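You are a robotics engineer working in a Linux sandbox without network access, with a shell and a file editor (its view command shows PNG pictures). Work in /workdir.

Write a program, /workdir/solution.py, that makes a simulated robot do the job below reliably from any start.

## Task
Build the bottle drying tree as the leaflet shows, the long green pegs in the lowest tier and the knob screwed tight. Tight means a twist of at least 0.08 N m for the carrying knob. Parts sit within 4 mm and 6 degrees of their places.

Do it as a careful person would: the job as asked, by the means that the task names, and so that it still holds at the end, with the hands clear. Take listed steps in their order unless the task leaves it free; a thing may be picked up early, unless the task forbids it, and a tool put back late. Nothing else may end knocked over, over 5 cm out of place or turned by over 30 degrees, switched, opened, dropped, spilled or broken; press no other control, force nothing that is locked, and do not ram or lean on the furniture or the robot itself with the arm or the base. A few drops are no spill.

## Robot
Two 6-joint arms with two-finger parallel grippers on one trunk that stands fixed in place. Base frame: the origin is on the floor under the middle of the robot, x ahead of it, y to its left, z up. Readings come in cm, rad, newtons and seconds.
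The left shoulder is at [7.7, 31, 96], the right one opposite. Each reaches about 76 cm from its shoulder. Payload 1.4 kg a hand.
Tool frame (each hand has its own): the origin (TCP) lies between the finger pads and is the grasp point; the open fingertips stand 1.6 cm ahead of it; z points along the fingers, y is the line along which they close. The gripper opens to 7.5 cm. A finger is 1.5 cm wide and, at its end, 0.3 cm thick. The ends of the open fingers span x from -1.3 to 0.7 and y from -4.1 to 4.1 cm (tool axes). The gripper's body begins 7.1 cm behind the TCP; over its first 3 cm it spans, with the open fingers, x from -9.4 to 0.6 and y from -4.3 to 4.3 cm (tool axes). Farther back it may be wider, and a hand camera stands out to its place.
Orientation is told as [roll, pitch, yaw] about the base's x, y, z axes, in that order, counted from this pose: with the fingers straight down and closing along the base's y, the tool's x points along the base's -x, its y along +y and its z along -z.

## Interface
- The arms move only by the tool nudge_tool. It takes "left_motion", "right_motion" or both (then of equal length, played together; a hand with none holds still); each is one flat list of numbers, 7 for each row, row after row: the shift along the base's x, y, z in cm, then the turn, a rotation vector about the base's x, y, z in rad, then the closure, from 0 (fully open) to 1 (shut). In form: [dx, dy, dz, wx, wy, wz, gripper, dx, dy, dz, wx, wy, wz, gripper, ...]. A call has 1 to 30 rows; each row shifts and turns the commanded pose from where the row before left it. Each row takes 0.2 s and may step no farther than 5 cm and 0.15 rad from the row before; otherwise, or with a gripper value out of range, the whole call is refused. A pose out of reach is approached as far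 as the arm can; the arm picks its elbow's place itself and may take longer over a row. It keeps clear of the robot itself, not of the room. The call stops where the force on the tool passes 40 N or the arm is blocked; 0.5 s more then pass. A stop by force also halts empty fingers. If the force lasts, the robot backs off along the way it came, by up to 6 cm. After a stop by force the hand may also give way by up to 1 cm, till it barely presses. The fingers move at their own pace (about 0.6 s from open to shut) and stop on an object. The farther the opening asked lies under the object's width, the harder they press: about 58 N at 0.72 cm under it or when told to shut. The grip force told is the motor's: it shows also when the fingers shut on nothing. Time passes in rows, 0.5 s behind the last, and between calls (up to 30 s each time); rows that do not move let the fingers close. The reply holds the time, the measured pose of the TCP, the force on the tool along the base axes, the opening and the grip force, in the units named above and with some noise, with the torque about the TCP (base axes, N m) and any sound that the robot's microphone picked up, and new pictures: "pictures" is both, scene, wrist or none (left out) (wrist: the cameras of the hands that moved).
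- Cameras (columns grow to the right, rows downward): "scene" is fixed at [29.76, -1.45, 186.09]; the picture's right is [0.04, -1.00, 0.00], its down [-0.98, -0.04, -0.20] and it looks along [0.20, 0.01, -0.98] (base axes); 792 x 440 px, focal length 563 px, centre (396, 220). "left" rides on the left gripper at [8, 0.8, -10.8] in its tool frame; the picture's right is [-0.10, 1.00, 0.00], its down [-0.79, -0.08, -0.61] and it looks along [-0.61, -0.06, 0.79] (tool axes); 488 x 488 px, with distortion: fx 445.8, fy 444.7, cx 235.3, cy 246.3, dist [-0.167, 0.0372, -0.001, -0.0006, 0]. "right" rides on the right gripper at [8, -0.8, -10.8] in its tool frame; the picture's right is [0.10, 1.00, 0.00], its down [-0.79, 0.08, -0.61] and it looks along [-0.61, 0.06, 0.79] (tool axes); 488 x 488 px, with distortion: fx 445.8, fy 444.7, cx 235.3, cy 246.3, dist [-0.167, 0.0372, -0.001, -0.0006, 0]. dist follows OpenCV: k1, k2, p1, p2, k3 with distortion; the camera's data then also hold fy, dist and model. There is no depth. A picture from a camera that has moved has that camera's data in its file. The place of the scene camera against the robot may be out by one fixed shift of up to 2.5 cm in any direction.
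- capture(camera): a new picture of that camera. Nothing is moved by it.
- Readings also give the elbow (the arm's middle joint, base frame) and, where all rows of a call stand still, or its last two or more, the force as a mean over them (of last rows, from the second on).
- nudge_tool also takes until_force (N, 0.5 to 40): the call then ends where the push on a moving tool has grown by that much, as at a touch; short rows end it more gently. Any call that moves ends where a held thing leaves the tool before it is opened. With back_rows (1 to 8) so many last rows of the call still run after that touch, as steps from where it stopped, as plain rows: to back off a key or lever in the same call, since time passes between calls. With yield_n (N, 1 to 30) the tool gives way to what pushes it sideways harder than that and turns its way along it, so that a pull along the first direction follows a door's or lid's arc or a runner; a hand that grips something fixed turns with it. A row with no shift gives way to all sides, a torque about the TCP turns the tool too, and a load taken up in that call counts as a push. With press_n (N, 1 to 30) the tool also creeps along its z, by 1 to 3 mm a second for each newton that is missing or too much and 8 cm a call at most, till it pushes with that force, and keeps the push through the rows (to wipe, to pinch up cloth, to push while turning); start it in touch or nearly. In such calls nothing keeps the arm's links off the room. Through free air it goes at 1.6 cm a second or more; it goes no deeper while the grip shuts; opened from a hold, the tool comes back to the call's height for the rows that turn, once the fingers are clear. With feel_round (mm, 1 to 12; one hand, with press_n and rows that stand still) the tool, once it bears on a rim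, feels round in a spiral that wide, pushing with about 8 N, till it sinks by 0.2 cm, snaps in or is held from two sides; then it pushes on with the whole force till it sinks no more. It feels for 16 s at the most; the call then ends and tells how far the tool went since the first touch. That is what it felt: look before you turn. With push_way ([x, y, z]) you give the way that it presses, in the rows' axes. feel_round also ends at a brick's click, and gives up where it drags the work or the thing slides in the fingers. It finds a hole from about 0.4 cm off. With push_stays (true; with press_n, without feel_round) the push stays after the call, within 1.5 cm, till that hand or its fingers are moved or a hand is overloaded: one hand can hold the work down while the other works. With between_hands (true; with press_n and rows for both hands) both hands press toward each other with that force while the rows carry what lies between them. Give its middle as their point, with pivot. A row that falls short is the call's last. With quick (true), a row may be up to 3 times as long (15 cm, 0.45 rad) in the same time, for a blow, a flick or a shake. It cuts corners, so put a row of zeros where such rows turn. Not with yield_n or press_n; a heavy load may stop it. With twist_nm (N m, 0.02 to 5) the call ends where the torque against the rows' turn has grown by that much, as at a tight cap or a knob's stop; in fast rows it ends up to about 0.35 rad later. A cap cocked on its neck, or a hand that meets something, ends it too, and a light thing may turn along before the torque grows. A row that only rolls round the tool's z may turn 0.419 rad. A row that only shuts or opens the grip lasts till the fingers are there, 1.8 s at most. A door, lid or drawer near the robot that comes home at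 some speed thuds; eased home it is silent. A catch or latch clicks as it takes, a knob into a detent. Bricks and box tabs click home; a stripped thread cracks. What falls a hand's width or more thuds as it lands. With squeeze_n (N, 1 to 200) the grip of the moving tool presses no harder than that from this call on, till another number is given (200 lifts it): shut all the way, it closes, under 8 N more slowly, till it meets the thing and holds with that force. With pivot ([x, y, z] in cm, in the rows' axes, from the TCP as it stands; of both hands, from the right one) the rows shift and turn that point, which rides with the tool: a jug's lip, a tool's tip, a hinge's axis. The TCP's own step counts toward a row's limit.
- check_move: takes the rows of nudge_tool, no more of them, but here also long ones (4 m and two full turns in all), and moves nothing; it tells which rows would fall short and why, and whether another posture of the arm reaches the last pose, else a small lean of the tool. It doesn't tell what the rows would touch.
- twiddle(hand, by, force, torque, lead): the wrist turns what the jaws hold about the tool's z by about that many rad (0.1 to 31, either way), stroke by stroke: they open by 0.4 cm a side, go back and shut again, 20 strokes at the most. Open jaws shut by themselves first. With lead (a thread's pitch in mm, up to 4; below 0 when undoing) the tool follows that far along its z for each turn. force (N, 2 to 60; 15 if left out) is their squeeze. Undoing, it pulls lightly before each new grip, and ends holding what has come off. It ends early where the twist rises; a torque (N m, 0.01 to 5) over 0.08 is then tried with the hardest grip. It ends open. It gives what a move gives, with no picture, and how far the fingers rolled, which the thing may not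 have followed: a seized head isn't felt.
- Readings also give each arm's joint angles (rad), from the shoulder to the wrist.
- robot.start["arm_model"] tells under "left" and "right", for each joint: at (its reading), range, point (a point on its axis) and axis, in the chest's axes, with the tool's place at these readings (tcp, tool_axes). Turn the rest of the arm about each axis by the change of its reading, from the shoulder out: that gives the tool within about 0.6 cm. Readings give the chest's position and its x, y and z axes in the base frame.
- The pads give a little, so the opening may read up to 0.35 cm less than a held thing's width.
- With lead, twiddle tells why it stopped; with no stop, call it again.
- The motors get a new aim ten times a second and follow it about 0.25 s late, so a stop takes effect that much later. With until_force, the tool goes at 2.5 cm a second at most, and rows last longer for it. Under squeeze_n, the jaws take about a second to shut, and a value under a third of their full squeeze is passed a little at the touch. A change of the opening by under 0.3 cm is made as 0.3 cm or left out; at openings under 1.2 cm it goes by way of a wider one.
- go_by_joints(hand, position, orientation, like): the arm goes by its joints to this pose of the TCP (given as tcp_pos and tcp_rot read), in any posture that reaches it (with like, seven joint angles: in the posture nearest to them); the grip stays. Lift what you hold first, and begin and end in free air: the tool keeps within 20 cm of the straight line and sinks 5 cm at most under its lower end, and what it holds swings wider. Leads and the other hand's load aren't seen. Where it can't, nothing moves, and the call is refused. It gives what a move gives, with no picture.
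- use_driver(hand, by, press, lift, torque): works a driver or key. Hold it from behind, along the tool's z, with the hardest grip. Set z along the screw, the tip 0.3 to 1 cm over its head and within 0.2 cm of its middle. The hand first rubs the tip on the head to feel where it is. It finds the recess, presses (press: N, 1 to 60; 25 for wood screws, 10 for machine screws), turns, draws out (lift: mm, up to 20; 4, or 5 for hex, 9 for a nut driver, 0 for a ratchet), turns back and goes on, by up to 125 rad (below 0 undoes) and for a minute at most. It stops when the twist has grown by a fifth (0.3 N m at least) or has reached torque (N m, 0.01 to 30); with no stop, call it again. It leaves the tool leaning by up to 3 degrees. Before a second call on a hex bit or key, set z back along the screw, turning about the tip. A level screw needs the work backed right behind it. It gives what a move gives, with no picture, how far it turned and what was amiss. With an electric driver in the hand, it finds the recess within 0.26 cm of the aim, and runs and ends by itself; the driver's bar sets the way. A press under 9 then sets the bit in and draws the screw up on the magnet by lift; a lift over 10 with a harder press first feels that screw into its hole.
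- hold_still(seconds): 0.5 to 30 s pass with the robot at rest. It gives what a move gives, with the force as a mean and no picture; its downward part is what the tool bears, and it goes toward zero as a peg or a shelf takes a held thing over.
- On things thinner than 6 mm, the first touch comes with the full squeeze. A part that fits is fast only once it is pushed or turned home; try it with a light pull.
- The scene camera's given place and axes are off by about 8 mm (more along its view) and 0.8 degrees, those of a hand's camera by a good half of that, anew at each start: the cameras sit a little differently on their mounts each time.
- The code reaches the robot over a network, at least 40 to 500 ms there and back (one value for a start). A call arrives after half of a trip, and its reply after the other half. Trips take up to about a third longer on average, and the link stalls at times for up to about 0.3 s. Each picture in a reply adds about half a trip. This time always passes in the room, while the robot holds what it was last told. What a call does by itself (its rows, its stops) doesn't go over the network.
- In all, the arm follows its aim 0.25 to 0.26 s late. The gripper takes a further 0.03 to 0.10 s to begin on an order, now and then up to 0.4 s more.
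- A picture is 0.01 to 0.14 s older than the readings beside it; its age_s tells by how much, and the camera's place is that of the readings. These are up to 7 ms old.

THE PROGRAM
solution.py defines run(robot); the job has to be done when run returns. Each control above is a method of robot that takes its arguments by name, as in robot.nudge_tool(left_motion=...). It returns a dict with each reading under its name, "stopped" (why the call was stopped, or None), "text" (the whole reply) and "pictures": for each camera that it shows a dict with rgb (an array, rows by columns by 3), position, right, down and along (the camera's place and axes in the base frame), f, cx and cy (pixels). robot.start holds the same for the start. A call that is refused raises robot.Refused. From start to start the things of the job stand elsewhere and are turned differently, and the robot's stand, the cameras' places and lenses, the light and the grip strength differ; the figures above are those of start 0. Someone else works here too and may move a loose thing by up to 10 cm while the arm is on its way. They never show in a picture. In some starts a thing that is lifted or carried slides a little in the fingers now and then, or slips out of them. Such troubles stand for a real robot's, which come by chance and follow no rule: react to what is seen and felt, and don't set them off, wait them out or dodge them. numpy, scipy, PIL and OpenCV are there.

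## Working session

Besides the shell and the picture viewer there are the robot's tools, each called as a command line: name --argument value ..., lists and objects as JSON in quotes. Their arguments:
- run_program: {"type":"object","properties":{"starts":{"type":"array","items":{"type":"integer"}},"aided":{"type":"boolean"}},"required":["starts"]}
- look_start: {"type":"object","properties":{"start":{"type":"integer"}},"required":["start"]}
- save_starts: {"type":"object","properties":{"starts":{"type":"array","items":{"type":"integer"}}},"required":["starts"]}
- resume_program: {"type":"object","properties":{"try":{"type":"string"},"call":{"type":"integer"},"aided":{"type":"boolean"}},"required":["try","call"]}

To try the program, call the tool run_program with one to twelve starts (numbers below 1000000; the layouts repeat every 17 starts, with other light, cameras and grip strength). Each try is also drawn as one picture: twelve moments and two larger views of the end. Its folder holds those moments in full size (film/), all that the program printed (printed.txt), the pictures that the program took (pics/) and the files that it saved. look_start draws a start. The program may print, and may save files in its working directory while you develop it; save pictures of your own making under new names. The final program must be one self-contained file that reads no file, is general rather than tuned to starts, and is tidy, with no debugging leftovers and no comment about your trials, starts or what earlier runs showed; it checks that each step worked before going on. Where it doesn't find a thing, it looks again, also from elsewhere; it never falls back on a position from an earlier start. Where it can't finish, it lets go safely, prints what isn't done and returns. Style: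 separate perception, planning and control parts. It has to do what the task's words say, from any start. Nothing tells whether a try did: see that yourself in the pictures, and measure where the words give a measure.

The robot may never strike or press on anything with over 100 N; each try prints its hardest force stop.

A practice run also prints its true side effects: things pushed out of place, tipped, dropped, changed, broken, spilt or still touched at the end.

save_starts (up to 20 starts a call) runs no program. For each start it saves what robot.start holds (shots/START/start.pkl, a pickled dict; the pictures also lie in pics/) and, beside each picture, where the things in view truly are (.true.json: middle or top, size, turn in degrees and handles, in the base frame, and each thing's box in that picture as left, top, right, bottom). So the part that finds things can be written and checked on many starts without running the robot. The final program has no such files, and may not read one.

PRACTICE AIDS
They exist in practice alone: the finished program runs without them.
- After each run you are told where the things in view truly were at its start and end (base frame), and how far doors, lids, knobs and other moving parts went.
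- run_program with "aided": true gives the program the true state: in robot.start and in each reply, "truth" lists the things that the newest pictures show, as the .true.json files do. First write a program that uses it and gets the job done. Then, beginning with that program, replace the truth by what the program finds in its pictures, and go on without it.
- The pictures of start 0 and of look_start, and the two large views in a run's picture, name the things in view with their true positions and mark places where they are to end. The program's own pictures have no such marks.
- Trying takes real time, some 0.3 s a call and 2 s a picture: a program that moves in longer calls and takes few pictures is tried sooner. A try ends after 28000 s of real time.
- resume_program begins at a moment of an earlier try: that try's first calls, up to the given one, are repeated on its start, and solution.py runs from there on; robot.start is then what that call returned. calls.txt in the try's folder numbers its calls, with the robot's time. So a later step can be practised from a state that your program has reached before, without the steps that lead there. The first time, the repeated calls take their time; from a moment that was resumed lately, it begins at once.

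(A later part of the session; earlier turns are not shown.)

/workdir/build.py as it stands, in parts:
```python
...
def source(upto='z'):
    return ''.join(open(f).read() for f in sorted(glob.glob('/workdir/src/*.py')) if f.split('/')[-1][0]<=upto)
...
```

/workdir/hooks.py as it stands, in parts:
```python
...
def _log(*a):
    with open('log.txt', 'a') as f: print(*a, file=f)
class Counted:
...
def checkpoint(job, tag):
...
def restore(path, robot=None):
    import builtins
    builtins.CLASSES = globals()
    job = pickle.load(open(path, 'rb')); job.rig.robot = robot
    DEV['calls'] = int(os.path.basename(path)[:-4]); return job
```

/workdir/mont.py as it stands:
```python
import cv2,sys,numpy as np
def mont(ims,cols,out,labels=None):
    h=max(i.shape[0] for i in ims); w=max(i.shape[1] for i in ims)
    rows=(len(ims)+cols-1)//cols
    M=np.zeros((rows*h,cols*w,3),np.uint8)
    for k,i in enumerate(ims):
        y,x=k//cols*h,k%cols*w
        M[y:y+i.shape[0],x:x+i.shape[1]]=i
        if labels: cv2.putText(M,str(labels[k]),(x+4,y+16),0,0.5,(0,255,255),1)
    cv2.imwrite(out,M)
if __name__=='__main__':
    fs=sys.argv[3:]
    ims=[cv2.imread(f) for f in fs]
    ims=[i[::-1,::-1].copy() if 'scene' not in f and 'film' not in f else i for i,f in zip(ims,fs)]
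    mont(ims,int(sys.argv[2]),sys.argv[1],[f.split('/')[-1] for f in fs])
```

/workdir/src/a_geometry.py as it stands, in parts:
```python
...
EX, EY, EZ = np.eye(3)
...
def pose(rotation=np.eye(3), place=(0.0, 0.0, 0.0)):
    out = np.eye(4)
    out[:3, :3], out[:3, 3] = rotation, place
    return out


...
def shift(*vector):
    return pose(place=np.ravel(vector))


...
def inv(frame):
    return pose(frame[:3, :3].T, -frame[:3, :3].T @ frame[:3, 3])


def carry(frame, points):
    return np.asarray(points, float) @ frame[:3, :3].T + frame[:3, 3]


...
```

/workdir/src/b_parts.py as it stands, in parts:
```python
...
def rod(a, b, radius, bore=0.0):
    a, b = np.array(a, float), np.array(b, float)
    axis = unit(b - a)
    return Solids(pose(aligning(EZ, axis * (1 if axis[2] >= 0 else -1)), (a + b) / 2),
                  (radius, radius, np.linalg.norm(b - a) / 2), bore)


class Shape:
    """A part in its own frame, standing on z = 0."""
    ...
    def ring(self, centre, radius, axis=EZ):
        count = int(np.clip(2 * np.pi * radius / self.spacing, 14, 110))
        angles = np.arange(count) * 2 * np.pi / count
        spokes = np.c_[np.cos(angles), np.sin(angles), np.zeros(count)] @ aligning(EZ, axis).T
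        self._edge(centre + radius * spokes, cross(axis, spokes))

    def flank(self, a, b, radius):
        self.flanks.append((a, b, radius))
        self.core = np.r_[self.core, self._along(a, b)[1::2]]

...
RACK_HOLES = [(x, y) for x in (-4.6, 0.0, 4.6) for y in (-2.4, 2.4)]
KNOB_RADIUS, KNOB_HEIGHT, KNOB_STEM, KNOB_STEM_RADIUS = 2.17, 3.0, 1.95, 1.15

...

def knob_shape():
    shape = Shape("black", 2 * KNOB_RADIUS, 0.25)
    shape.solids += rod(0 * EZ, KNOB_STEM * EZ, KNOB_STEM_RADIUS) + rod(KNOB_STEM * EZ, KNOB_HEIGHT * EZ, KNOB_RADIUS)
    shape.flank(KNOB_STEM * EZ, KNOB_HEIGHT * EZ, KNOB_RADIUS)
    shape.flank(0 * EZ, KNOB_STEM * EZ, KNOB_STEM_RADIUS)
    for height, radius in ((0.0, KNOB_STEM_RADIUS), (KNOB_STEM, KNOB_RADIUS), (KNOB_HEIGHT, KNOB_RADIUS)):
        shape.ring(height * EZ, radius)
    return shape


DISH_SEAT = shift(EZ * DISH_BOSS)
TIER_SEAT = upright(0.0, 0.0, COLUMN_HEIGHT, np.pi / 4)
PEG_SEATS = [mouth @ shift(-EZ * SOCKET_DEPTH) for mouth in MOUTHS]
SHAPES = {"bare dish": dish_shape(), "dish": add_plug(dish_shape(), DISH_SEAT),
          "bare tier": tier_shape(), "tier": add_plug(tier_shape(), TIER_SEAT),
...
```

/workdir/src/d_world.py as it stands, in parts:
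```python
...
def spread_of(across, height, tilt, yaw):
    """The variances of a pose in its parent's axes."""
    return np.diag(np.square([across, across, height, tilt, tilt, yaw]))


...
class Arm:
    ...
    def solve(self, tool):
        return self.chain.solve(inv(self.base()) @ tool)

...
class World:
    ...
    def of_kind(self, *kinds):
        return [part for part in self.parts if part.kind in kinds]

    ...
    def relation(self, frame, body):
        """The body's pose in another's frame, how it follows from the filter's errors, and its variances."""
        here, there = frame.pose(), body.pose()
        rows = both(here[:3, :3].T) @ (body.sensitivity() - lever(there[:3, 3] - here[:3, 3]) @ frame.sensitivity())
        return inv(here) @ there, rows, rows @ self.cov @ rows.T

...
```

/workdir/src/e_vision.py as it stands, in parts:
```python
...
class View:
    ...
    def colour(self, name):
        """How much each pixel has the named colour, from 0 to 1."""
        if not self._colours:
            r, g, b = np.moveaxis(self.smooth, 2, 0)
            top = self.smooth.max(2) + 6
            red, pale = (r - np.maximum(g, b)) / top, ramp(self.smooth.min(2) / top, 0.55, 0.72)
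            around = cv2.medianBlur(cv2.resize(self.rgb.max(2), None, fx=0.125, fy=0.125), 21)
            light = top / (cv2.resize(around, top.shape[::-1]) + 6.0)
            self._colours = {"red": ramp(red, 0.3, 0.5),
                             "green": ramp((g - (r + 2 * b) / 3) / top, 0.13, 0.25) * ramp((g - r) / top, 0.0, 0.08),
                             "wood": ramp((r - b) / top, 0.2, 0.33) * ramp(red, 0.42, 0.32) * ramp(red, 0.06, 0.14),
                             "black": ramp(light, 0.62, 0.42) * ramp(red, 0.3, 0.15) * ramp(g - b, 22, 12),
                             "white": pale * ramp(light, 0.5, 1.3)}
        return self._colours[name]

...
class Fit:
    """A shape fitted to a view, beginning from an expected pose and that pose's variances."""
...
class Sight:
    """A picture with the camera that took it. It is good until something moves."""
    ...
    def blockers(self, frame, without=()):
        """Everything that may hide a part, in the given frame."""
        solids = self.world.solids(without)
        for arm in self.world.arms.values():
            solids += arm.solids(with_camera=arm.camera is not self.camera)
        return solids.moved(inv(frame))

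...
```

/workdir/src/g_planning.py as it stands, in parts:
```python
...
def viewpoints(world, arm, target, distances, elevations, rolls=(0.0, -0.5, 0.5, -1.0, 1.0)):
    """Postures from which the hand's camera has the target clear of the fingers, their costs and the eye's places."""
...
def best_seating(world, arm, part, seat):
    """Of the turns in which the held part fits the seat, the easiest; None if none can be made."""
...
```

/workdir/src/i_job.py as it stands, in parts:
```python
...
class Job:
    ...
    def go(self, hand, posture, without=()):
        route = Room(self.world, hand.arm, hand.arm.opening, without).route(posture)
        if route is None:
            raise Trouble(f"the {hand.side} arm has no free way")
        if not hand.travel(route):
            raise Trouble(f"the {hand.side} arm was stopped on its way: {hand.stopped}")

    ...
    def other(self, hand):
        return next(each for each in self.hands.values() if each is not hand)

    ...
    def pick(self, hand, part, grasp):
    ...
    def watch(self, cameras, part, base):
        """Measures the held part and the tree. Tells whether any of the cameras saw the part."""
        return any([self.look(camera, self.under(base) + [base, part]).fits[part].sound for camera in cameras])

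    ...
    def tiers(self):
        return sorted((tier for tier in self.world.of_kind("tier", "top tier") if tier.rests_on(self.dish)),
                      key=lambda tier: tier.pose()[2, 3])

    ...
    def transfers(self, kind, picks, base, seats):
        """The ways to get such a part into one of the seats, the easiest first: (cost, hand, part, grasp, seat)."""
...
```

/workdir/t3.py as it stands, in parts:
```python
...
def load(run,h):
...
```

```bash
cd /workdir && cat hooks.py x2.py build.py ov.py; ls runs | tail -20; ls runs/011_start11; ls runs/011_start11/ck
```

```text
# ---- development hooks (never part of the final program) ----
import pickle, json, os, time, sys
np.set_printoptions(precision=2, suppress=True, linewidth=170)
DEV = dict(calls=0, n=0, job=None, truth={}, verbose=1)
def _log(*a):
    with open('log.txt', 'a') as f: print(*a, file=f)
class Counted:
    def __init__(s, robot): s.r = robot; s.start = robot.start
    def __getattr__(s, name):
        f = getattr(s.r, name)
        def g(**kw):
            DEV['calls'] += 1
            r = f(**kw)
            if r.get('truth'): DEV['truth'] = r['truth']
            if r.get('stopped'): _log('STOPPED', DEV['calls'], name, r['stopped'])
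            if name != 'capture':
                extra = [l for l in r['text'].split('\n') if not l.startswith(('time_s', 'left', 'right', 'chest'))]
                if extra: _log('TEXT', DEV['calls'], name, extra)
            return r
        return g
def _name(p): return f"{p.kind.replace(' ','_')}{p.world.parts.index(p)}"
_measure = Sight.measure
def measure(self, part, spread=None):
    before = inv(self.camera.pose()) @ part.pose()
    ok = _measure(self, part, spread); f = self.fits[part]
    if f.share > 0:
        g = gap(f.frame, before)
        _log(f"   c{DEV['calls']} {_name(part):12s} {'ok ' if ok else 'BAD'} sh{f.share:.2f} q{f.quality:.2f} t{f.tint:.2f} s{f.surprise:.1f} mm{np.round(g[:3]*10,1)} deg{np.round(np.degrees(g[3:]),1)}")
        if not hasattr(self, 'marks'):
            self.marks = []; self.name = f"ov/{DEV['calls']:03d}"; os.makedirs('ov', exist_ok=True)
            cv2.imwrite(self.name + '.jpg', self.view.rgb[:, :, ::-1], [cv2.IMWRITE_JPEG_QUALITY, 92])
        self.marks.append((_name(part), ok, f.outline.at(f.frame)[0] if len(f.outline.points) else np.zeros((0, 2))))
        pickle.dump(self.marks, open(self.name + '.pkl', 'wb'))
    return ok
Sight.measure = measure
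def report(job):
    w = job.world
    for a in w.arms.values():
        sd = np.sqrt(np.diag(w.cov))[a.slot]
        _log(a.side, 'off', 1000 * a.errors[:6], 'sd', 1000 * sd[:6], '\n   lash', 1000 * a.errors[12:18], 'flex', 1000 * a.errors[18:21], 'base', a.errors[21:24], 'cam', gap(a.camera.local, a.mount) * [1, 1, 1, 1000, 1000, 1000])
    for p in w.parts:
        if p.kind not in ('green', 'white'): _log(_name(p), p.pose()[:3, 3], round(np.degrees(heading(p.pose())), 1))
    _log('table', w.table.local[2, 3])
def checkpoint(job, tag):
    robot, job.rig.robot = job.rig.robot, None
    reply, job.rig.reply = job.rig.reply, None
    class P(pickle.Pickler):
        def reducer_override(s, o):
            if isinstance(o, type) and globals().get(o.__name__) is o and o.__module__ == __name__: return eval, (f"__import__('builtins').CLASSES['{o.__name__}']",)
            return NotImplemented
    os.makedirs('ck', exist_ok=True)
    P(open(f"ck/{DEV['calls']}.pkl", 'wb')).dump(job); job.rig.robot, job.rig.reply = robot, reply
    _log(f"== CHECKPOINT {DEV['calls']} {tag} t={reply['time_s'] if reply else 0} cpu={time.process_time():.0f}")
def restore(path, robot=None):
    import builtins
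    builtins.CLASSES = globals()
    job = pickle.load(open(path, 'rb')); job.rig.robot = robot
    DEV['calls'] = int(os.path.basename(path)[:-4]); return job
def run(robot):
    robot = Counted(robot); job = Job(robot)
    job.survey(); report(job); checkpoint(job, 'survey')
    for p, e in job.stock.evidence.items():
        if len(e) < 5: _log(_name(p), e)
    for _ in range(40):
        if not job.next_step(): break
        checkpoint(job, 'step')
import glob,sys
def source(upto='z'):
    return ''.join(open(f).read() for f in sorted(glob.glob('/workdir/src/*.py')) if f.split('/')[-1][0]<=upto)
if __name__=='__main__':
    s=source()
    if len(sys.argv)>1: s+='\n\n'+''.join(open('/workdir/'+f).read()+'\n' for f in sys.argv[1:])
    open('/workdir/solution.py','w').write(s); print(len(s.splitlines()),'lines')
import sys,pickle,cv2,numpy as np
from mont import mont
def one(run,c,k=1,only=None,marks=True):
    im=cv2.imread(f'{run}/ov/{c:03d}.jpg'); M=pickle.load(open(f'{run}/ov/{c:03d}.pkl','rb')); hand=im.shape[0]==im.shape[1]
    im=(255*(im/255.)**0.75).astype(np.uint8); im=cv2.resize(im,None,fx=k,fy=k,interpolation=cv2.INTER_CUBIC); U=[]
    for n,ok,uv in M:
        if only and any(o in n for o in only): U.append(uv)
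        for p in uv if marks else (): cv2.circle(im,tuple((((p+0.5)*k-0.5)*16).astype(int)),10 if k<2 else 14,(0,255,0) if ok else (255,128,0),-1,cv2.LINE_AA,4)
    if U:
        U=np.vstack(U); a=np.maximum((U.min(0)-15)*k,0).astype(int); b=((U.max(0)+15)*k).astype(int); im=im[a[1]:b[1],a[0]:b[0]]
    return im[::-1,::-1].copy() if hand else im
if __name__=='__main__':
    import glob
    run=glob.glob('runs/'+sys.argv[1]+'*')[0]; k=float(sys.argv[2]); only=[a for a in sys.argv[3:] if not a.isdigit() and a!='-']; cs=[int(a) for a in sys.argv[3:] if a.isdigit()]
    ims=[one(run,c,k,only,'-' not in sys.argv) for c in cs]; mont(ims,max(1,min(len(ims),1650//max(i.shape[1] for i in ims))),'v/a.png',cs)
002_start3
003_start4
004_start11
004_start4
005_start11
006_start11
007_start11
008_start11
009_start11
010_start11
011_start11
calls.txt
ck
film
film.png
log.txt
ov
pics
printed.txt
solution.py
102.pkl
126.pkl
150.pkl
164.pkl
188.pkl
212.pkl
236.pkl
260.pkl
273.pkl
297.pkl
310.pkl
336.pkl
360.pkl
384.pkl
410.pkl
423.pkl
457.pkl
470.pkl
494.pkl
51.pkl
77.pkl
```

```bash
cd /workdir && grep knob runs/011_start11/log.txt | head -30; tail -5 runs/011_start11/log.txt; cat mont.py; ls v; python3 - <<'E'
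import json
d=json.load(open('shots/11/pics/000_scene.true.json'))
print(json.dumps(d)[:3000])
E
```

```text
   c3 knob18       ok  sh1.00 q0.96 t1.00 s0.2 mm[-0.4 -1.5  0.5] deg[ 0.2  0.2 -0.1]
   c5 knob18       ok  sh1.00 q0.89 t0.83 s0.6 mm[0.8 0.3 0. ] deg[-0.1 -0.   0.1]
   c13 knob18       ok  sh1.00 q0.85 t0.82 s0.4 mm[-0.2  0.3  0. ] deg[-0.  -0.1 -0. ]
   c15 knob18       ok  sh1.00 q0.81 t0.86 s0.1 mm[-0.   0.2 -0.1] deg[-0.  0.  0.]
   c17 knob18       ok  sh0.47 q0.87 t1.00 s0.4 mm[ 0.4 -0.1  0.1] deg[-0.  0. -0.]
   c30 knob18       ok  sh0.24 q0.86 t1.00 s0.4 mm[-0.6 -0.7 -0.3] deg[ 0.  -0.   0.1]
   c42 knob18       ok  sh0.73 q0.87 t0.93 s0.4 mm[ 0.3 -0.2 -0.4] deg[ 0.  -0.  -0.1]
   c44 knob18       ok  sh1.00 q0.84 t0.88 s0.8 mm[ 0.4  0.4 -0.2] deg[ 0. -0. -0.]
   c48 knob18       ok  sh0.64 q0.83 t0.33 s0.5 mm[ 0.4  0.1 -0.5] deg[ 0. -0.  0.]
   c50 knob18       ok  sh1.00 q0.84 t0.79 s2.7 mm[ 0.3 -0.3 -1.5] deg[ 0.  0. -0.]
knob18 [ 66.2  -30.34  73.86] 0.0
   c492 dish0        BAD sh0.08 q0.95 t1.00 s0.3 mm[-0.8 -0.2 -0.3] deg[ 0.  -0.1 -0. ]
   c492 top_tier17   ok  sh0.60 q0.85 t1.00 s0.6 mm[-0.   0.1  0.2] deg[-0.2 -0.   0. ]
   c492 white10      ok  sh0.73 q0.90 t0.66 s1.5 mm[ 0.1 -0.1 -0. ] deg[0.3 0.5 0.9]
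SEATED white10 [-0.1   0.11  0.2   0.44  1.58  0.01]
== CHECKPOINT 494 step t=1264.0 cpu=66
import cv2,sys,numpy as np
def mont(ims,cols,out,labels=None):
    h=max(i.shape[0] for i in ims); w=max(i.shape[1] for i in ims)
    rows=(len(ims)+cols-1)//cols
    M=np.zeros((rows*h,cols*w,3),np.uint8)
    for k,i in enumerate(ims):
        y,x=k//cols*h,k%cols*w
        M[y:y+i.shape[0],x:x+i.shape[1]]=i
        if labels: cv2.putText(M,str(labels[k]),(x+4,y+16),0,0.5,(0,255,255),1)
    cv2.imwrite(out,M)
if __name__=='__main__':
    fs=sys.argv[3:]
    ims=[cv2.imread(f) for f in fs]
    ims=[i[::-1,::-1].copy() if 'scene' not in f and 'film' not in f else i for i,f in zip(ims,fs)]
    mont(ims,int(sys.argv[2]),sys.argv[1],[f.split('/')[-1] for f in fs])
a.png
b.png
leaf.png
m0.png
m1.png
m2.png
{"time_s": 0.0, "things": [{"name": "drip dish", "centre": [48.7, 2.3, 76.7], "size": [24.4, 24.4, 5.5], "yaw": 1.0, "tilt": 0, "foot_top_z": [74.0, 79.5], "box": [339, 168, 438, 260]}, {"name": "tree tier", "centre": [67.5, 23.6, 78.7], "size": [10.1, 10.1, 9.5], "yaw": -88.0, "tilt": 0, "foot_top_z": [74.0, 83.5], "box": [395, 97, 429, 129]}, {"name": "long bottle peg", "centre": [53.6, -33.5, 81.3], "size": [1.2, 1.2, 13.0], "yaw": -97.0, "tilt": 0, "foot_top_z": [74.8, 87.8], "box": [481, 317, 493, 332]}, {"name": "long bottle peg", "centre": [54.2, -28.9, 81.3], "size": [1.2, 1.2, 13.0], "yaw": -97.0, "tilt": 0, "foot_top_z": [74.8, 87.8], "box": [472, 297, 484, 314]}, {"name": "long bottle peg", "centre": [44.7, 32.3, 81.3], "size": [1.2, 1.2, 13.0], "yaw": -89.0, "tilt": 0, "foot_top_z": [74.8, 87.8], "box": [312, 101, 322, 128]}, {"name": "long bottle peg", "centre": [44.9, 27.7, 81.3], "size": [1.2, 1.2, 13.0], "yaw": -89.0, "tilt": 0, "foot_top_z": [74.8, 87.8], "box": [321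, 115, 330, 141]}, {"name": "tree tier", "centre": [56.1, 39.8, 78.7], "size": [10.1, 10.1, 9.5], "yaw": 18.0, "tilt": 0, "foot_top_z": [74.0, 83.5], "box": [330, 69, 360, 99]}, {"name": "short bottle peg", "centre": [48.8, -32.9, 79.5], "size": [1.2, 1.2, 9.5], "yaw": -97.0, "tilt": 0, "foot_top_z": [74.8, 84.3], "box": [461, 329, 471, 340]}, {"name": "short bottle peg", "centre": [49.4, -28.3, 79.5], "size": [1.2, 1.2, 9.5], "yaw": -97.0, "tilt": 0, "foot_top_z": [74.8, 84.3], "box": [453, 309, 462, 322]}, {"name": "short bottle peg", "centre": [49.9, -23.8, 79.5], "size": [1.2, 1.2, 9.5], "yaw": -97.0, "tilt": 0, "foot_top_z": [74.8, 84.3], "box": [445, 290, 453, 303]}, {"name": "short bottle peg", "centre": [54.7, -24.3, 79.5], "size": [1.2, 1.2, 9.5], "yaw": -97.0, "tilt": 0, "foot_top_z": [74.8, 84.3], "box": [464, 282, 473, 296]}, {"name": "top tier", "centre": [61.2, -45.8, 78.4], "size": [10.1, 10.1, 8.9], "yaw": -9.0, "tilt": 0, "foot_top_z": [74.0, 82.9], "box": [521, 340, 562, 383]}, {"name": "short bottle peg", "centre": [40.2, 22.9, 79.5], "size": [1.2, 1.2, 9.5], "yaw": -89.0, "tilt": 0, "foot_top_z": [74.8, 84.3], "box": [314, 146, 322, 163]}, {"name": "short bottle peg", "centre": [40.1, 27.5, 79.5], "size": [1.2, 1.2, 9.5], "yaw": -89.0, "tilt": 0, "foot_top_z": [74.8, 84.3], "box": [305, 131, 314, 149]}, {"name": "short bottle peg", "centre": [39.9, 32.1, 79.5], "size": [1.2, 1.2, 9.5], "yaw": -89.0, "tilt": 0, "foot_top_z": [74.8, 84.3], "box": [297, 117, 305, 136]}, {"name": "short bottle peg", "centre": [45.0, 23.1, 79.5], "size": [1.2, 1.2, 9.5], "yaw": -89.0, "tilt": 0, "foot_top_z": [74.8, 84.3], "box": [332, 137, 339, 155]}]}
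```

View /workdir/runs/011_start11/film.png

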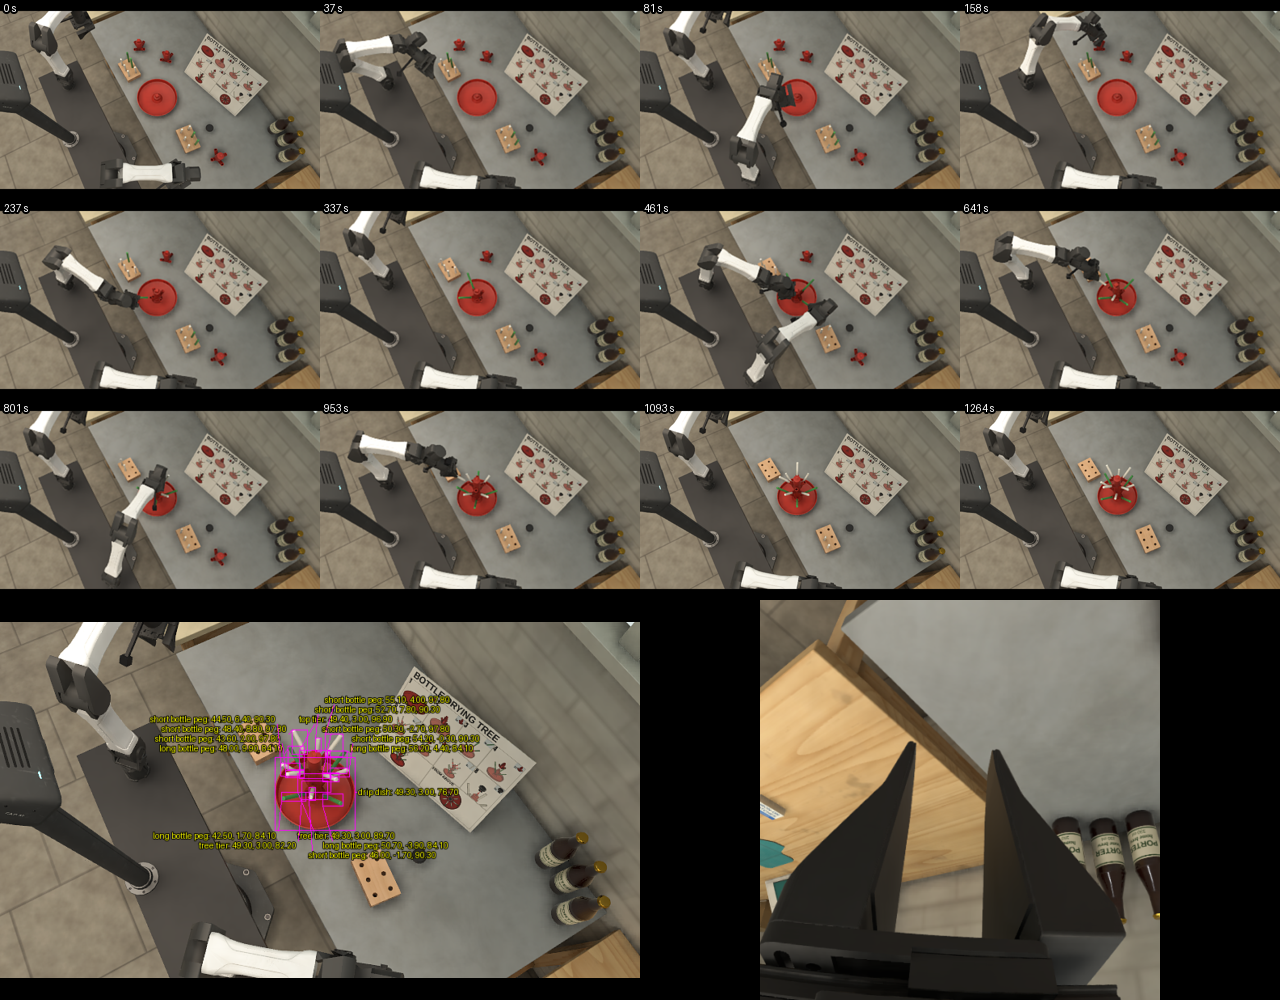

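```bash
cd /workdir && python3 ov.py 011 5 knob 42 44 50 - && python3 -c "
import cv2
a=cv2.imread('v/leaf.png'); print(a.shape); print(cv2.imread('v/a.png').shape)"
```

```text
(1160, 1100, 3)
(488, 1485, 3)
```

View /workdir/v/a.png

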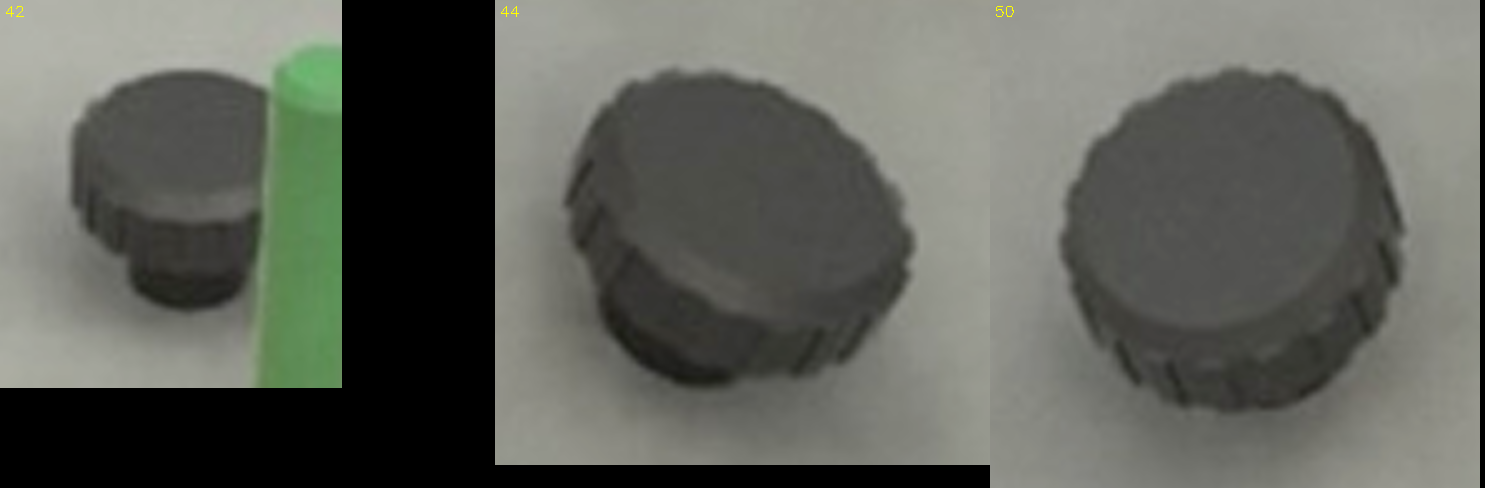

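View /workdir/v/leaf.png

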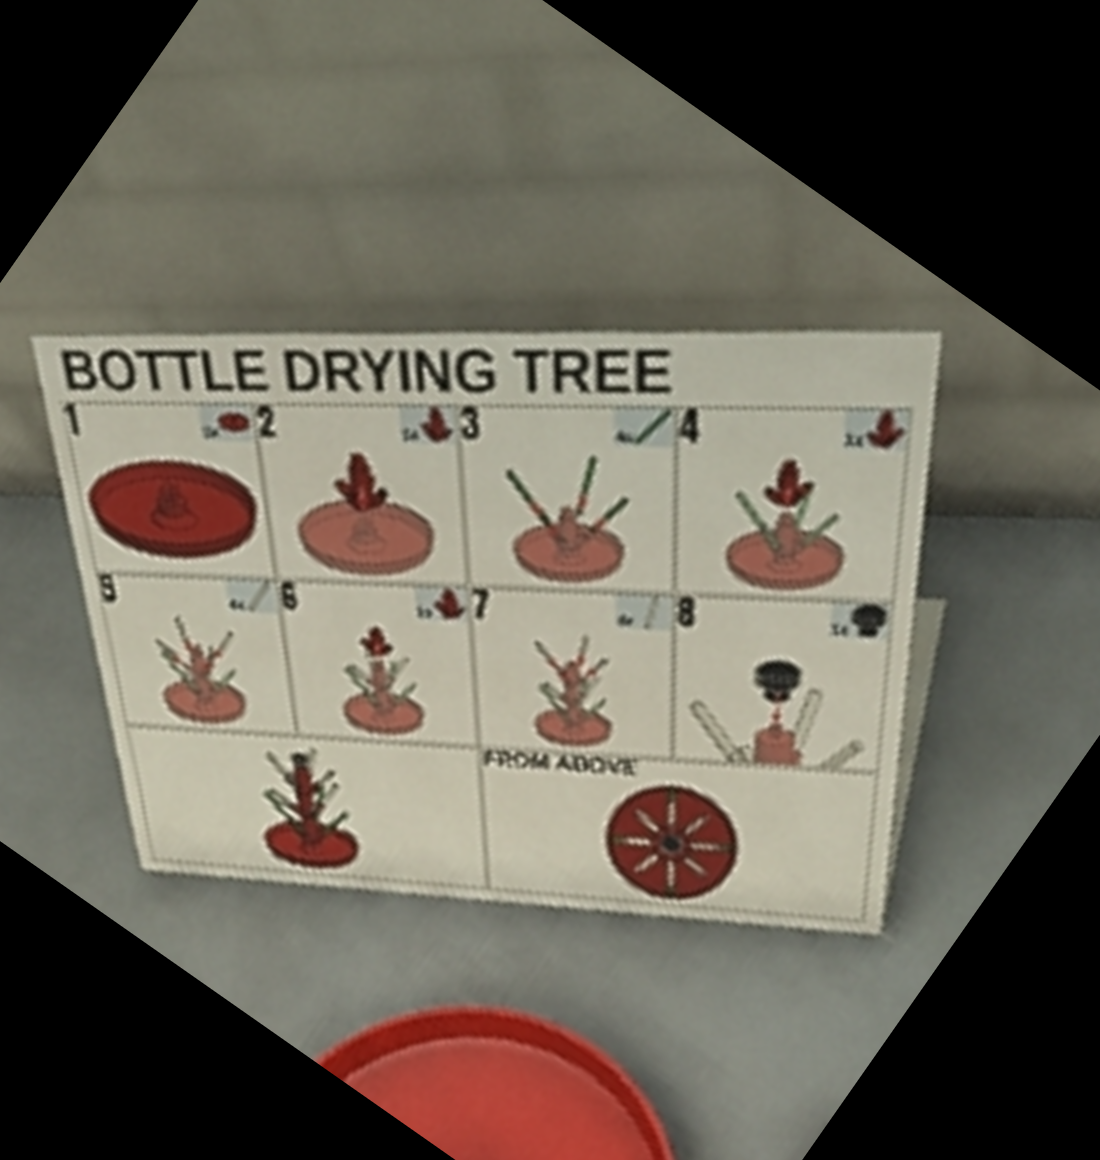

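```bash
cd /workdir && cat > x3.py <<'E'
def run(robot):
    robot = Counted(robot); job = restore('/workdir/runs/011_start11/ck/494.pkl', robot)
    w = job.world; top = job.tiers()[-1]
    picks = job.picks('knob')
    options = job.transfers('knob', picks, top, [TIER_SEAT])
    for o in options: _log(o[0], o[1].side, np.degrees(np.arccos(-o[3][2,2])))
    cost, hand, part, grasp, _ = options[0]
    job.pick(hand, part, grasp)
    _log('width', hand.arm.opening)
    checkpoint(job, 'picked')
    arm = hand.arm; helper = job.other(hand)
    way = best_seating(w, arm, part, top.pose() @ TIER_SEAT)
    seat = TIER_SEAT @ way
    job.go(hand, arm.solve(top.pose() @ seat @ shift(EZ * 4.4) @ inv(part.local)))
    visited = []
    tgt = carry(top.pose() @ seat, 3 * EZ)
    for el in ((0, 5), (-10, -15, -20), (20,)):
        postures, costs, eyes = viewpoints(w, helper.arm, tgt, (20.0, 23.0), el, (0.0, -0.6, 0.6, -1.2, 1.2))
        if not len(postures): _log('none', el); continue
        job.go(helper, postures[costs.argmin()])
        job.watch([helper.side, hand.side], part, top)
    checkpoint(job, 'hover')
E
python3 build.py hooks.py x3.py; tail -3 runs/011_start11/calls.txt
```

```text
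1792 lines
492 1252.0 s capture
493 1258.9 s nudge_tool
494 1264.0 s nudge_tool
```

resume_program --try "011_start11" --call 494

```text
start 11: the program ran to its end; ended at 1300 s after 15 calls; force stops 0; side effects: bt knob is still touched; picture: runs/012_start11/film.png
truly, at the start (base frame, cm): drip dish middle [48.7, 2.3, 76.7], turned 1.0 degrees; tree tier middle [67.5, 23.6, 78.7], turned -88.0 degrees; long bottle peg middle [53.6, -33.5, 81.3], turned -97.0 degrees; long bottle peg middle [54.2, -28.9, 81.3], turned -97.0 degrees; long bottle peg middle [44.7, 32.3, 81.3], turned -89.0 degrees; long bottle peg middle [44.9, 27.7, 81.3], turned -89.0 degrees; tree tier middle [56.1, 39.8, 78.7], turned 18.0 degrees; short bottle peg middle [48.8, -32.9, 79.5], turned -97.0 degrees; short bottle peg middle [49.4, -28.3, 79.5], turned -97.0 degrees; short bottle peg middle [49.9, -23.8, 79.5], turned -97.0 degrees; short bottle peg middle [54.7, -24.3, 79.5], turned -97.0 degrees; top tier middle [61.2, -45.8, 78.4], turned -9.0 degrees; short bottle peg middle [40.2, 22.9, 79.5], turned -89.0 degrees; short bottle peg middle [40.1, 27.5, 79.5], turned -89.0 degrees; short bottle peg middle [39.9, 32.1, 79.5], turned -89.0 degrees; short bottle peg middle [45.0, 23.1, 79.5], turned -89.0 degrees
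truly, at the end (base frame, cm): drip dish middle [49.3, 3.0, 76.7], turned -77.0 degrees; tree tier middle [49.3, 3.0, 89.7], turned -125.0 degrees; long bottle peg middle [50.7, -3.9, 84.1], turned -90.0 degrees; long bottle peg middle [42.5, 1.7, 84.1], turned 130.0 degrees; long bottle peg middle [56.2, 4.4, 84.1], turned -150.0 degrees; tree tier middle [49.3, 3.0, 82.2], turned -79.0 degrees; short bottle peg middle [50.3, -2.7, 97.8], turned -68.0 degrees; short bottle peg middle [43.6, 2.0, 97.8], turned -159.0 degrees; short bottle peg middle [48.4, 8.8, 97.8], turned 123.0 degrees; short bottle peg middle [46.0, -1.7, 90.3], turned -60.0 degrees; top tier middle [49.4, 3.0, 96.9], turned -80.0 degrees; short bottle peg middle [52.7, 7.8, 90.3], turned -160.0 degrees; short bottle peg middle [54.2, -0.3, 90.3], turned 180.0 degrees; short bottle peg middle [55.1, 4.0, 97.8], turned 104.0 degrees; carrying knob middle [49.3, 3.1, 105.4], turned 5.0 degrees; peg block middle [42.3, 27.6, 75.6], turned -88.0 degrees
```

```bash
cd /workdir && cat runs/012_start11/log.txt | grep -v 'tier\|dish'; ls runs/012_start11/ov; tail -16 runs/012_start11/calls.txt
```

```text
0.9724935523793627 right 50.0
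   c497 knob18       ok  sh1.00 q0.49 t0.77 s7.4 mm[ 0.4  1.1 -1.7] deg[ 0.1 -0.1  0.1]
REACH knob18 [ 0.4  -0.51 -0.12]
width 4.26
== CHECKPOINT 501 picked t=1280.2 cpu=1
   c505 knob18       ok  sh0.60 q0.76 t0.88 s0.4 mm[-0.3 -0.6  0.3] deg[-0.4  0.3  0.6]
   c506 knob18       BAD sh0.81 q0.40 t0.24 s0.7 mm[0.  0.4 0.2] deg[-0.2 -0.   0.1]
   c508 knob18       ok  sh0.73 q0.73 t0.96 s0.3 mm[ 0.3  0.2 -0.1] deg[-0.1 -0.1  0.1]
   c509 knob18       BAD sh0.79 q0.40 t0.21 s1.0 mm[-0.3  0.4  0.2] deg[-0.1  0.   0.1]
none (20,)
== CHECKPOINT 509 hover t=1298.7 cpu=3
497.jpg
497.pkl
505.jpg
505.pkl
506.jpg
506.pkl
508.jpg
508.pkl
509.jpg
509.pkl
494 1264.0 s nudge_tool
495 1265.6 s nudge_tool
496 1271.0 s nudge_tool
497 1271.2 s capture
498 1273.8 s nudge_tool
499 1275.9 s nudge_tool
500 1277.6 s nudge_tool
501 1280.2 s nudge_tool
502 1286.0 s nudge_tool
503 1292.8 s nudge_tool
504 1293.7 s nudge_tool
505 1293.9 s capture
506 1294.6 s capture
507 1298.7 s nudge_tool
508 1298.9 s capture
509 1299.5 s capture
```

```bash
cd /workdir && python3 ov.py 012 3 knob top_ 505 508 509 - && cp v/a.png v/b.png && python3 ov.py 012 4 knob 497 505 508 509
```

```text
(no output)
```

View /workdir/v/b.png

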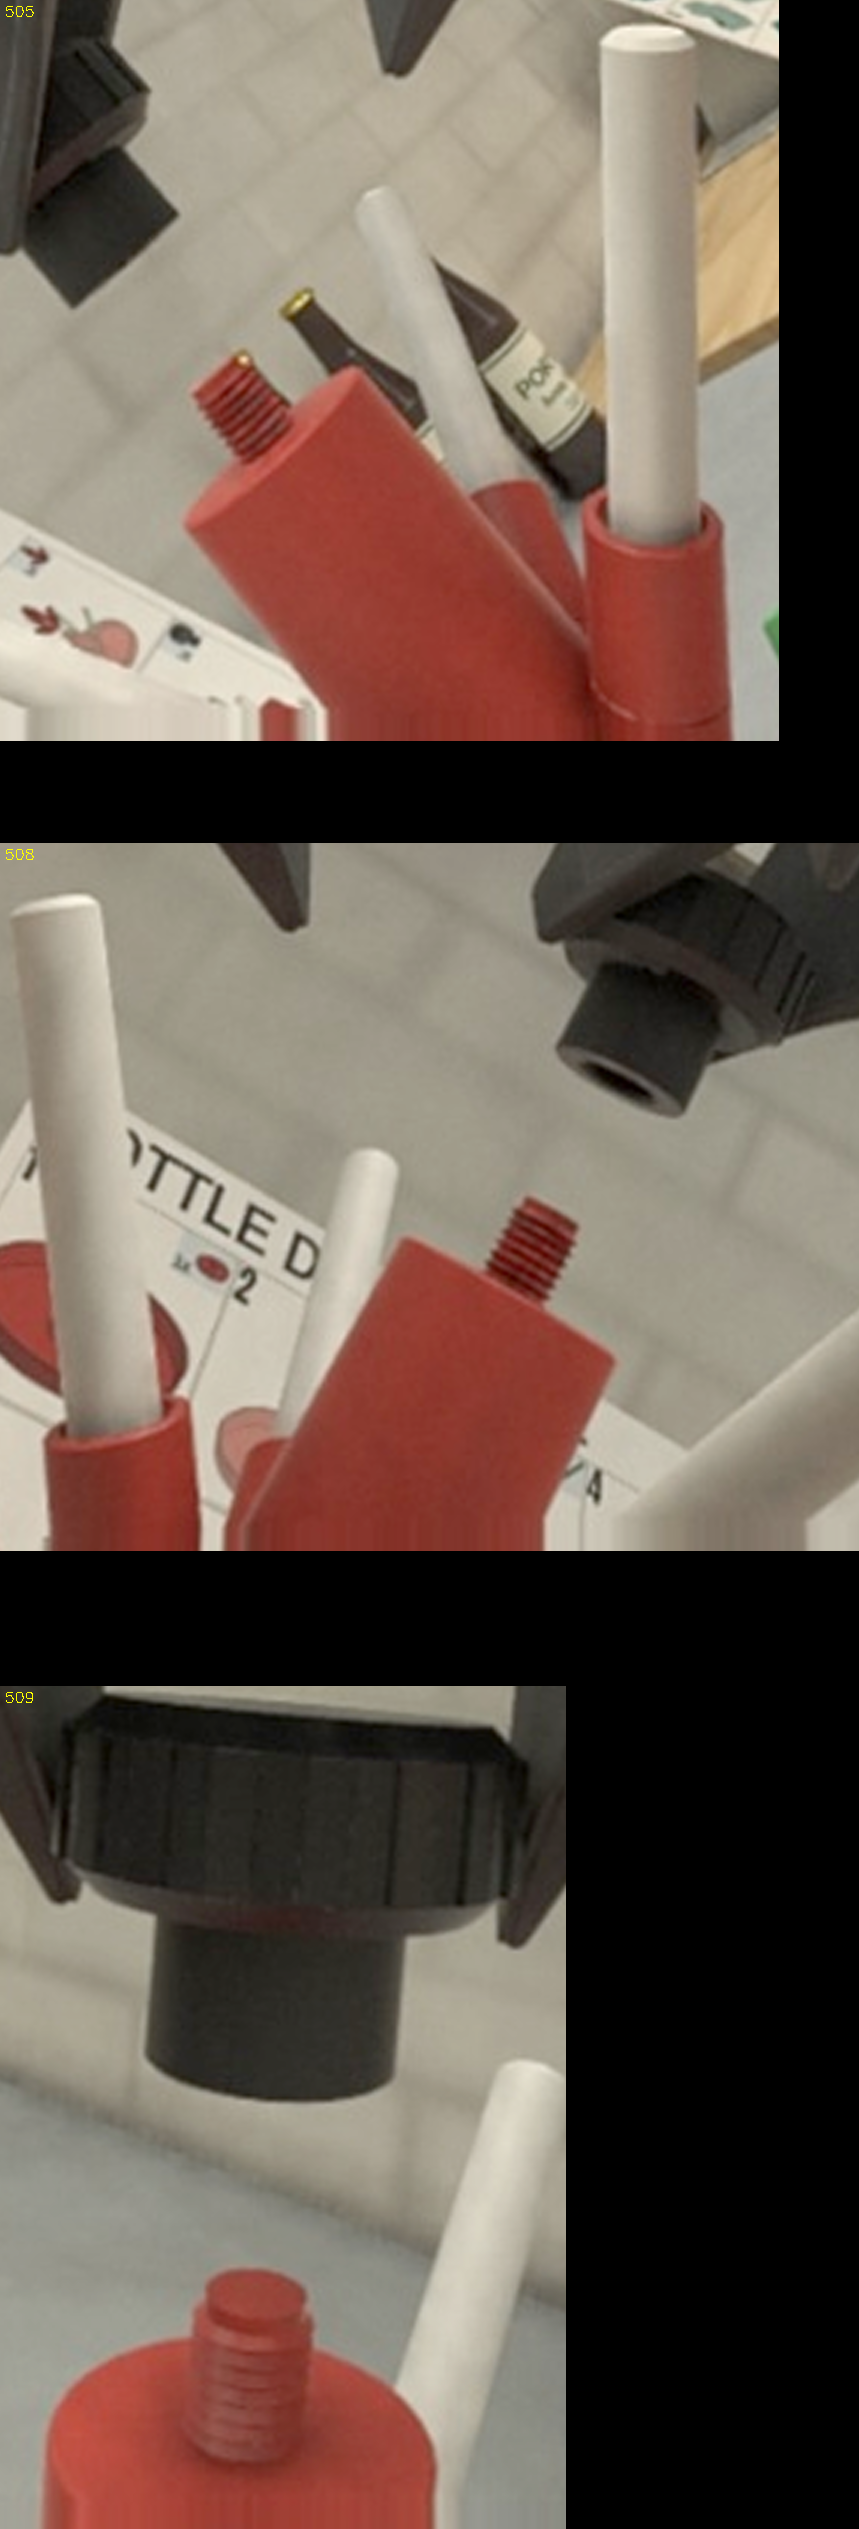

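View /workdir/v/a.png

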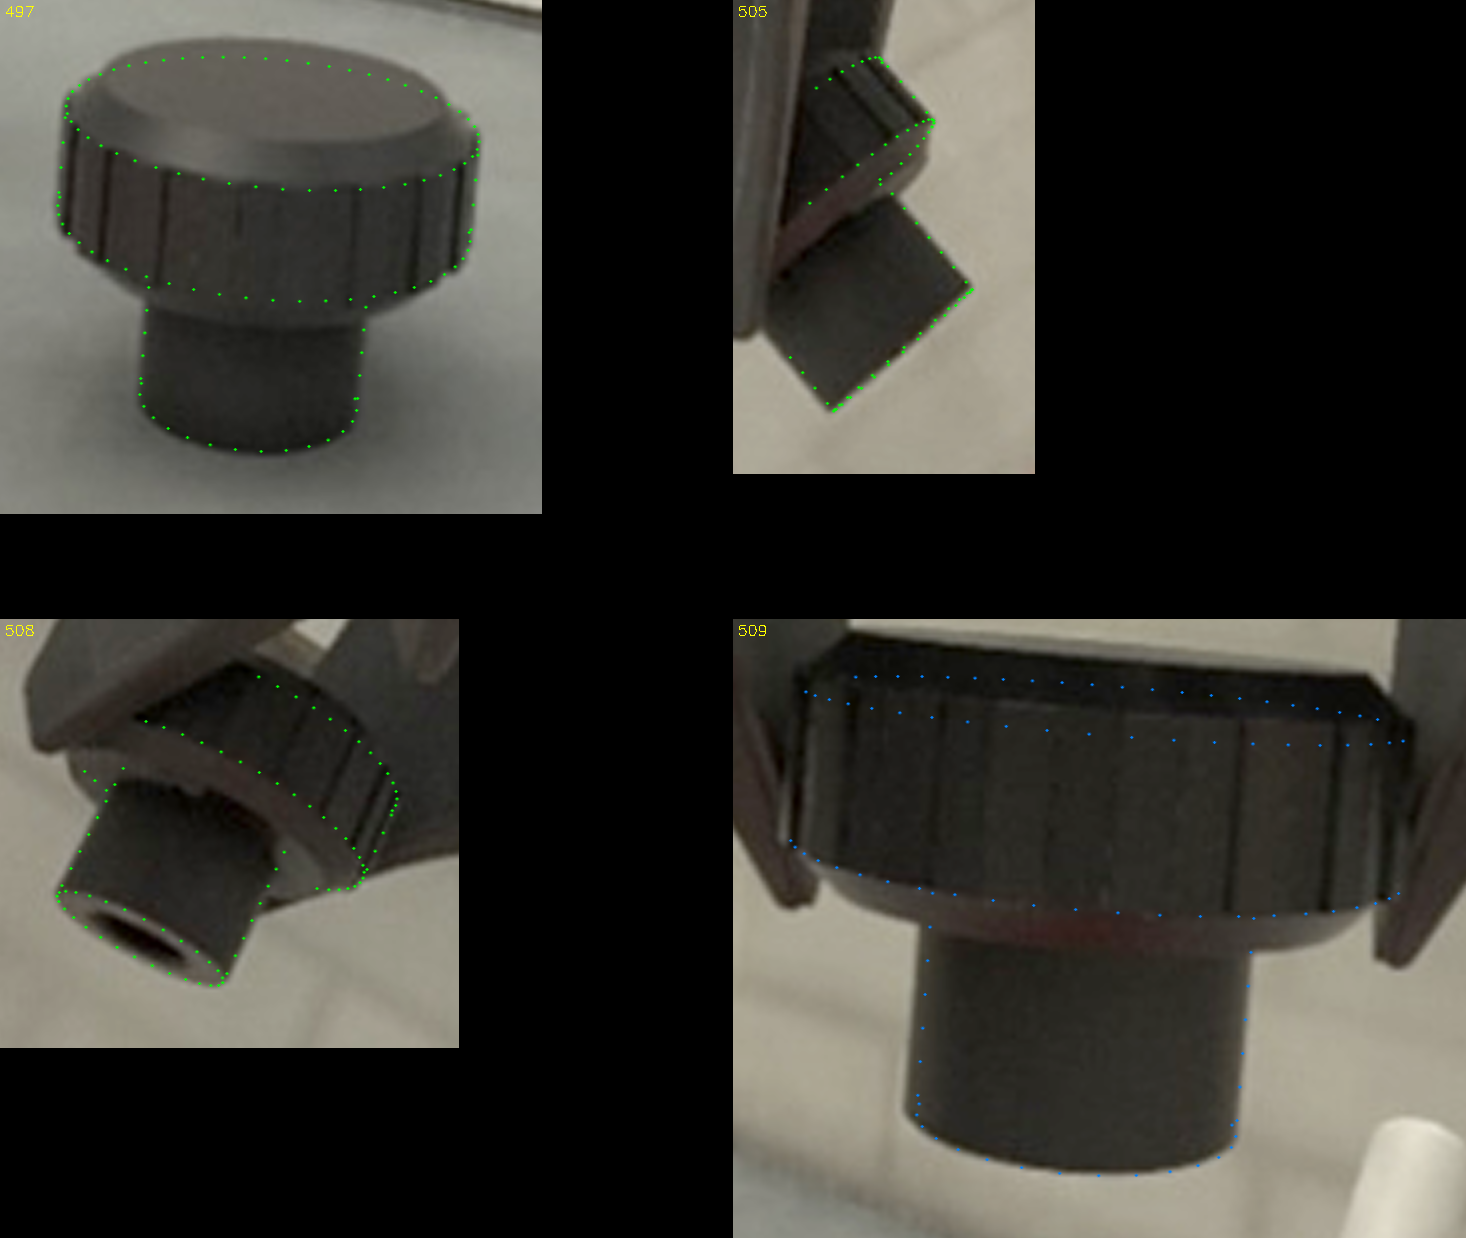

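```bash
cd /workdir && python3 - <<'E'
import re
s=open('src/b_parts.py').read()
s=s.replace("KNOB_RADIUS, KNOB_HEIGHT, KNOB_STEM, KNOB_STEM_RADIUS = 2.17, 3.0, 1.95, 1.15","KNOB_RADIUS, KNOB_HEIGHT, KNOB_CHAMFER, KNOB_STEM, KNOB_STEM_RADIUS = 2.18, 3.4, 0.3, 1.6, 1.2")
a=s.index("def knob_shape"); b=s.index("DISH_SEAT = ")
s=s[:a]+'''def knob_shape():
    shape = Shape("black", 2 * KNOB_RADIUS, 0.25)
    low, high, face = KNOB_STEM + KNOB_CHAMFER, KNOB_HEIGHT - KNOB_CHAMFER, KNOB_RADIUS - KNOB_CHAMFER - 0.03
    shape.solids += rod(0 * EZ, KNOB_STEM * EZ, KNOB_STEM_RADIUS) + rod(low * EZ, high * EZ, KNOB_RADIUS)
    shape.solids += rod(KNOB_STEM * EZ, KNOB_HEIGHT * EZ, face)
    shape.flank(0 * EZ, KNOB_STEM * EZ, KNOB_STEM_RADIUS)
    shape.flank(low * EZ, high * EZ, KNOB_RADIUS)
    for height, radius in ((0.0, KNOB_STEM_RADIUS), (KNOB_STEM, face), (low, KNOB_RADIUS), (high, KNOB_RADIUS),
                           (KNOB_HEIGHT, face)):
        shape.ring(height * EZ, radius)
    return shape


'''+s[b:]
open('src/b_parts.py','w').write(s)
s=open('src/e_vision.py').read()
s=s.replace("""            light = top / (cv2.resize(around, top.shape[::-1]) + 6.0)
""","""            light = top / np.maximum(cv2.resize(around, top.shape[::-1]) + 6.0, 0.8 * np.percentile(top[::4, ::4], 70))
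""")
open('src/e_vision.py','w').write(s)
E
ls runs/012_start11/pics | tail -12
cat > t20.py <<'E'
import build, json
exec(build.source('z')); exec(open('hooks.py').read())
job=restore('runs/012_start11/ck/509.pkl'); w=job.world
import glob
def pic(f):
    d=json.load(open(f[:-4]+'.json')); d['rgb']=cv2.imread(f)[:,:,::-1]; return d
fs=sorted(glob.glob('runs/012_start11/pics/*.png'))[-5:]; print(fs)
knob=w.of_kind('knob')[0]
for f in fs[-2:]:
    side=f.split('_')[-1][:-4]; s=Sight(w,w.arms[side].camera,pic(f))
    e,_,sp=w.relation(s.camera,knob)
    for name,vals in (('KNOB_RADIUS',(2.12,2.15,2.18,2.21)),('KNOB_HEIGHT',(3.3,3.35,3.4,3.45,3.5)),('KNOB_CHAMFER',(0.25,0.3,0.35,0.4)),('KNOB_STEM',(1.5,1.55,1.6,1.65)),('KNOB_STEM_RADIUS',(1.15,1.18,1.2,1.23))):
        old=globals()[name]; r=[]
        for v in vals:
            globals()[name]=v; fit=Fit(s.view,knob_shape(),e,sp+spread_of(.1,.1,.02,.02),s.blockers(s.camera.pose(),[knob])); r.append((v,round(fit.quality,2)))
        globals()[name]=old; print(side,name,r,round(fit.tint,2))
E
python3 t20.py
```

```text
553_right.json
553_right.png
561_left.json
561_left.png
562_right.json
562_right.png
565_left.json
565_left.png
566_right.json
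566_right.png
['runs/012_start11/pics/553_right.png', 'runs/012_start11/pics/561_left.png', 'runs/012_start11/pics/562_right.png', 'runs/012_start11/pics/565_left.png', 'runs/012_start11/pics/566_right.png']
left KNOB_RADIUS [(2.12, 0.77), (2.15, 0.8), (2.18, 0.81), (2.21, 0.79)] 0.95
left KNOB_HEIGHT [(3.3, 0.74), (3.35, 0.8), (3.4, 0.81), (3.45, 0.76), (3.5, 0.75)] 0.95
left KNOB_CHAMFER [(0.25, 0.69), (0.3, 0.81), (0.35, 0.76), (0.4, 0.62)] 0.97
left KNOB_STEM [(1.5, 0.62), (1.55, 0.75), (1.6, 0.81), (1.65, 0.76)] 0.92
left KNOB_STEM_RADIUS [(1.15, 0.8), (1.18, 0.81), (1.2, 0.81), (1.23, 0.77)] 0.94
right KNOB_RADIUS [(2.12, 0.83), (2.15, 0.85), (2.18, 0.83), (2.21, 0.8)] 0.81
right KNOB_HEIGHT [(3.3, 0.53), (3.35, 0.72), (3.4, 0.83), (3.45, 0.83), (3.5, 0.64)] 0.8
right KNOB_CHAMFER [(0.25, 0.58), (0.3, 0.83), (0.35, 0.66), (0.4, 0.55)] 0.8
right KNOB_STEM [(1.5, 0.61), (1.55, 0.73), (1.6, 0.83), (1.65, 0.63)] 0.8
right KNOB_STEM_RADIUS [(1.15, 0.77), (1.18, 0.82), (1.2, 0.83), (1.23, 0.77)] 0.81
```

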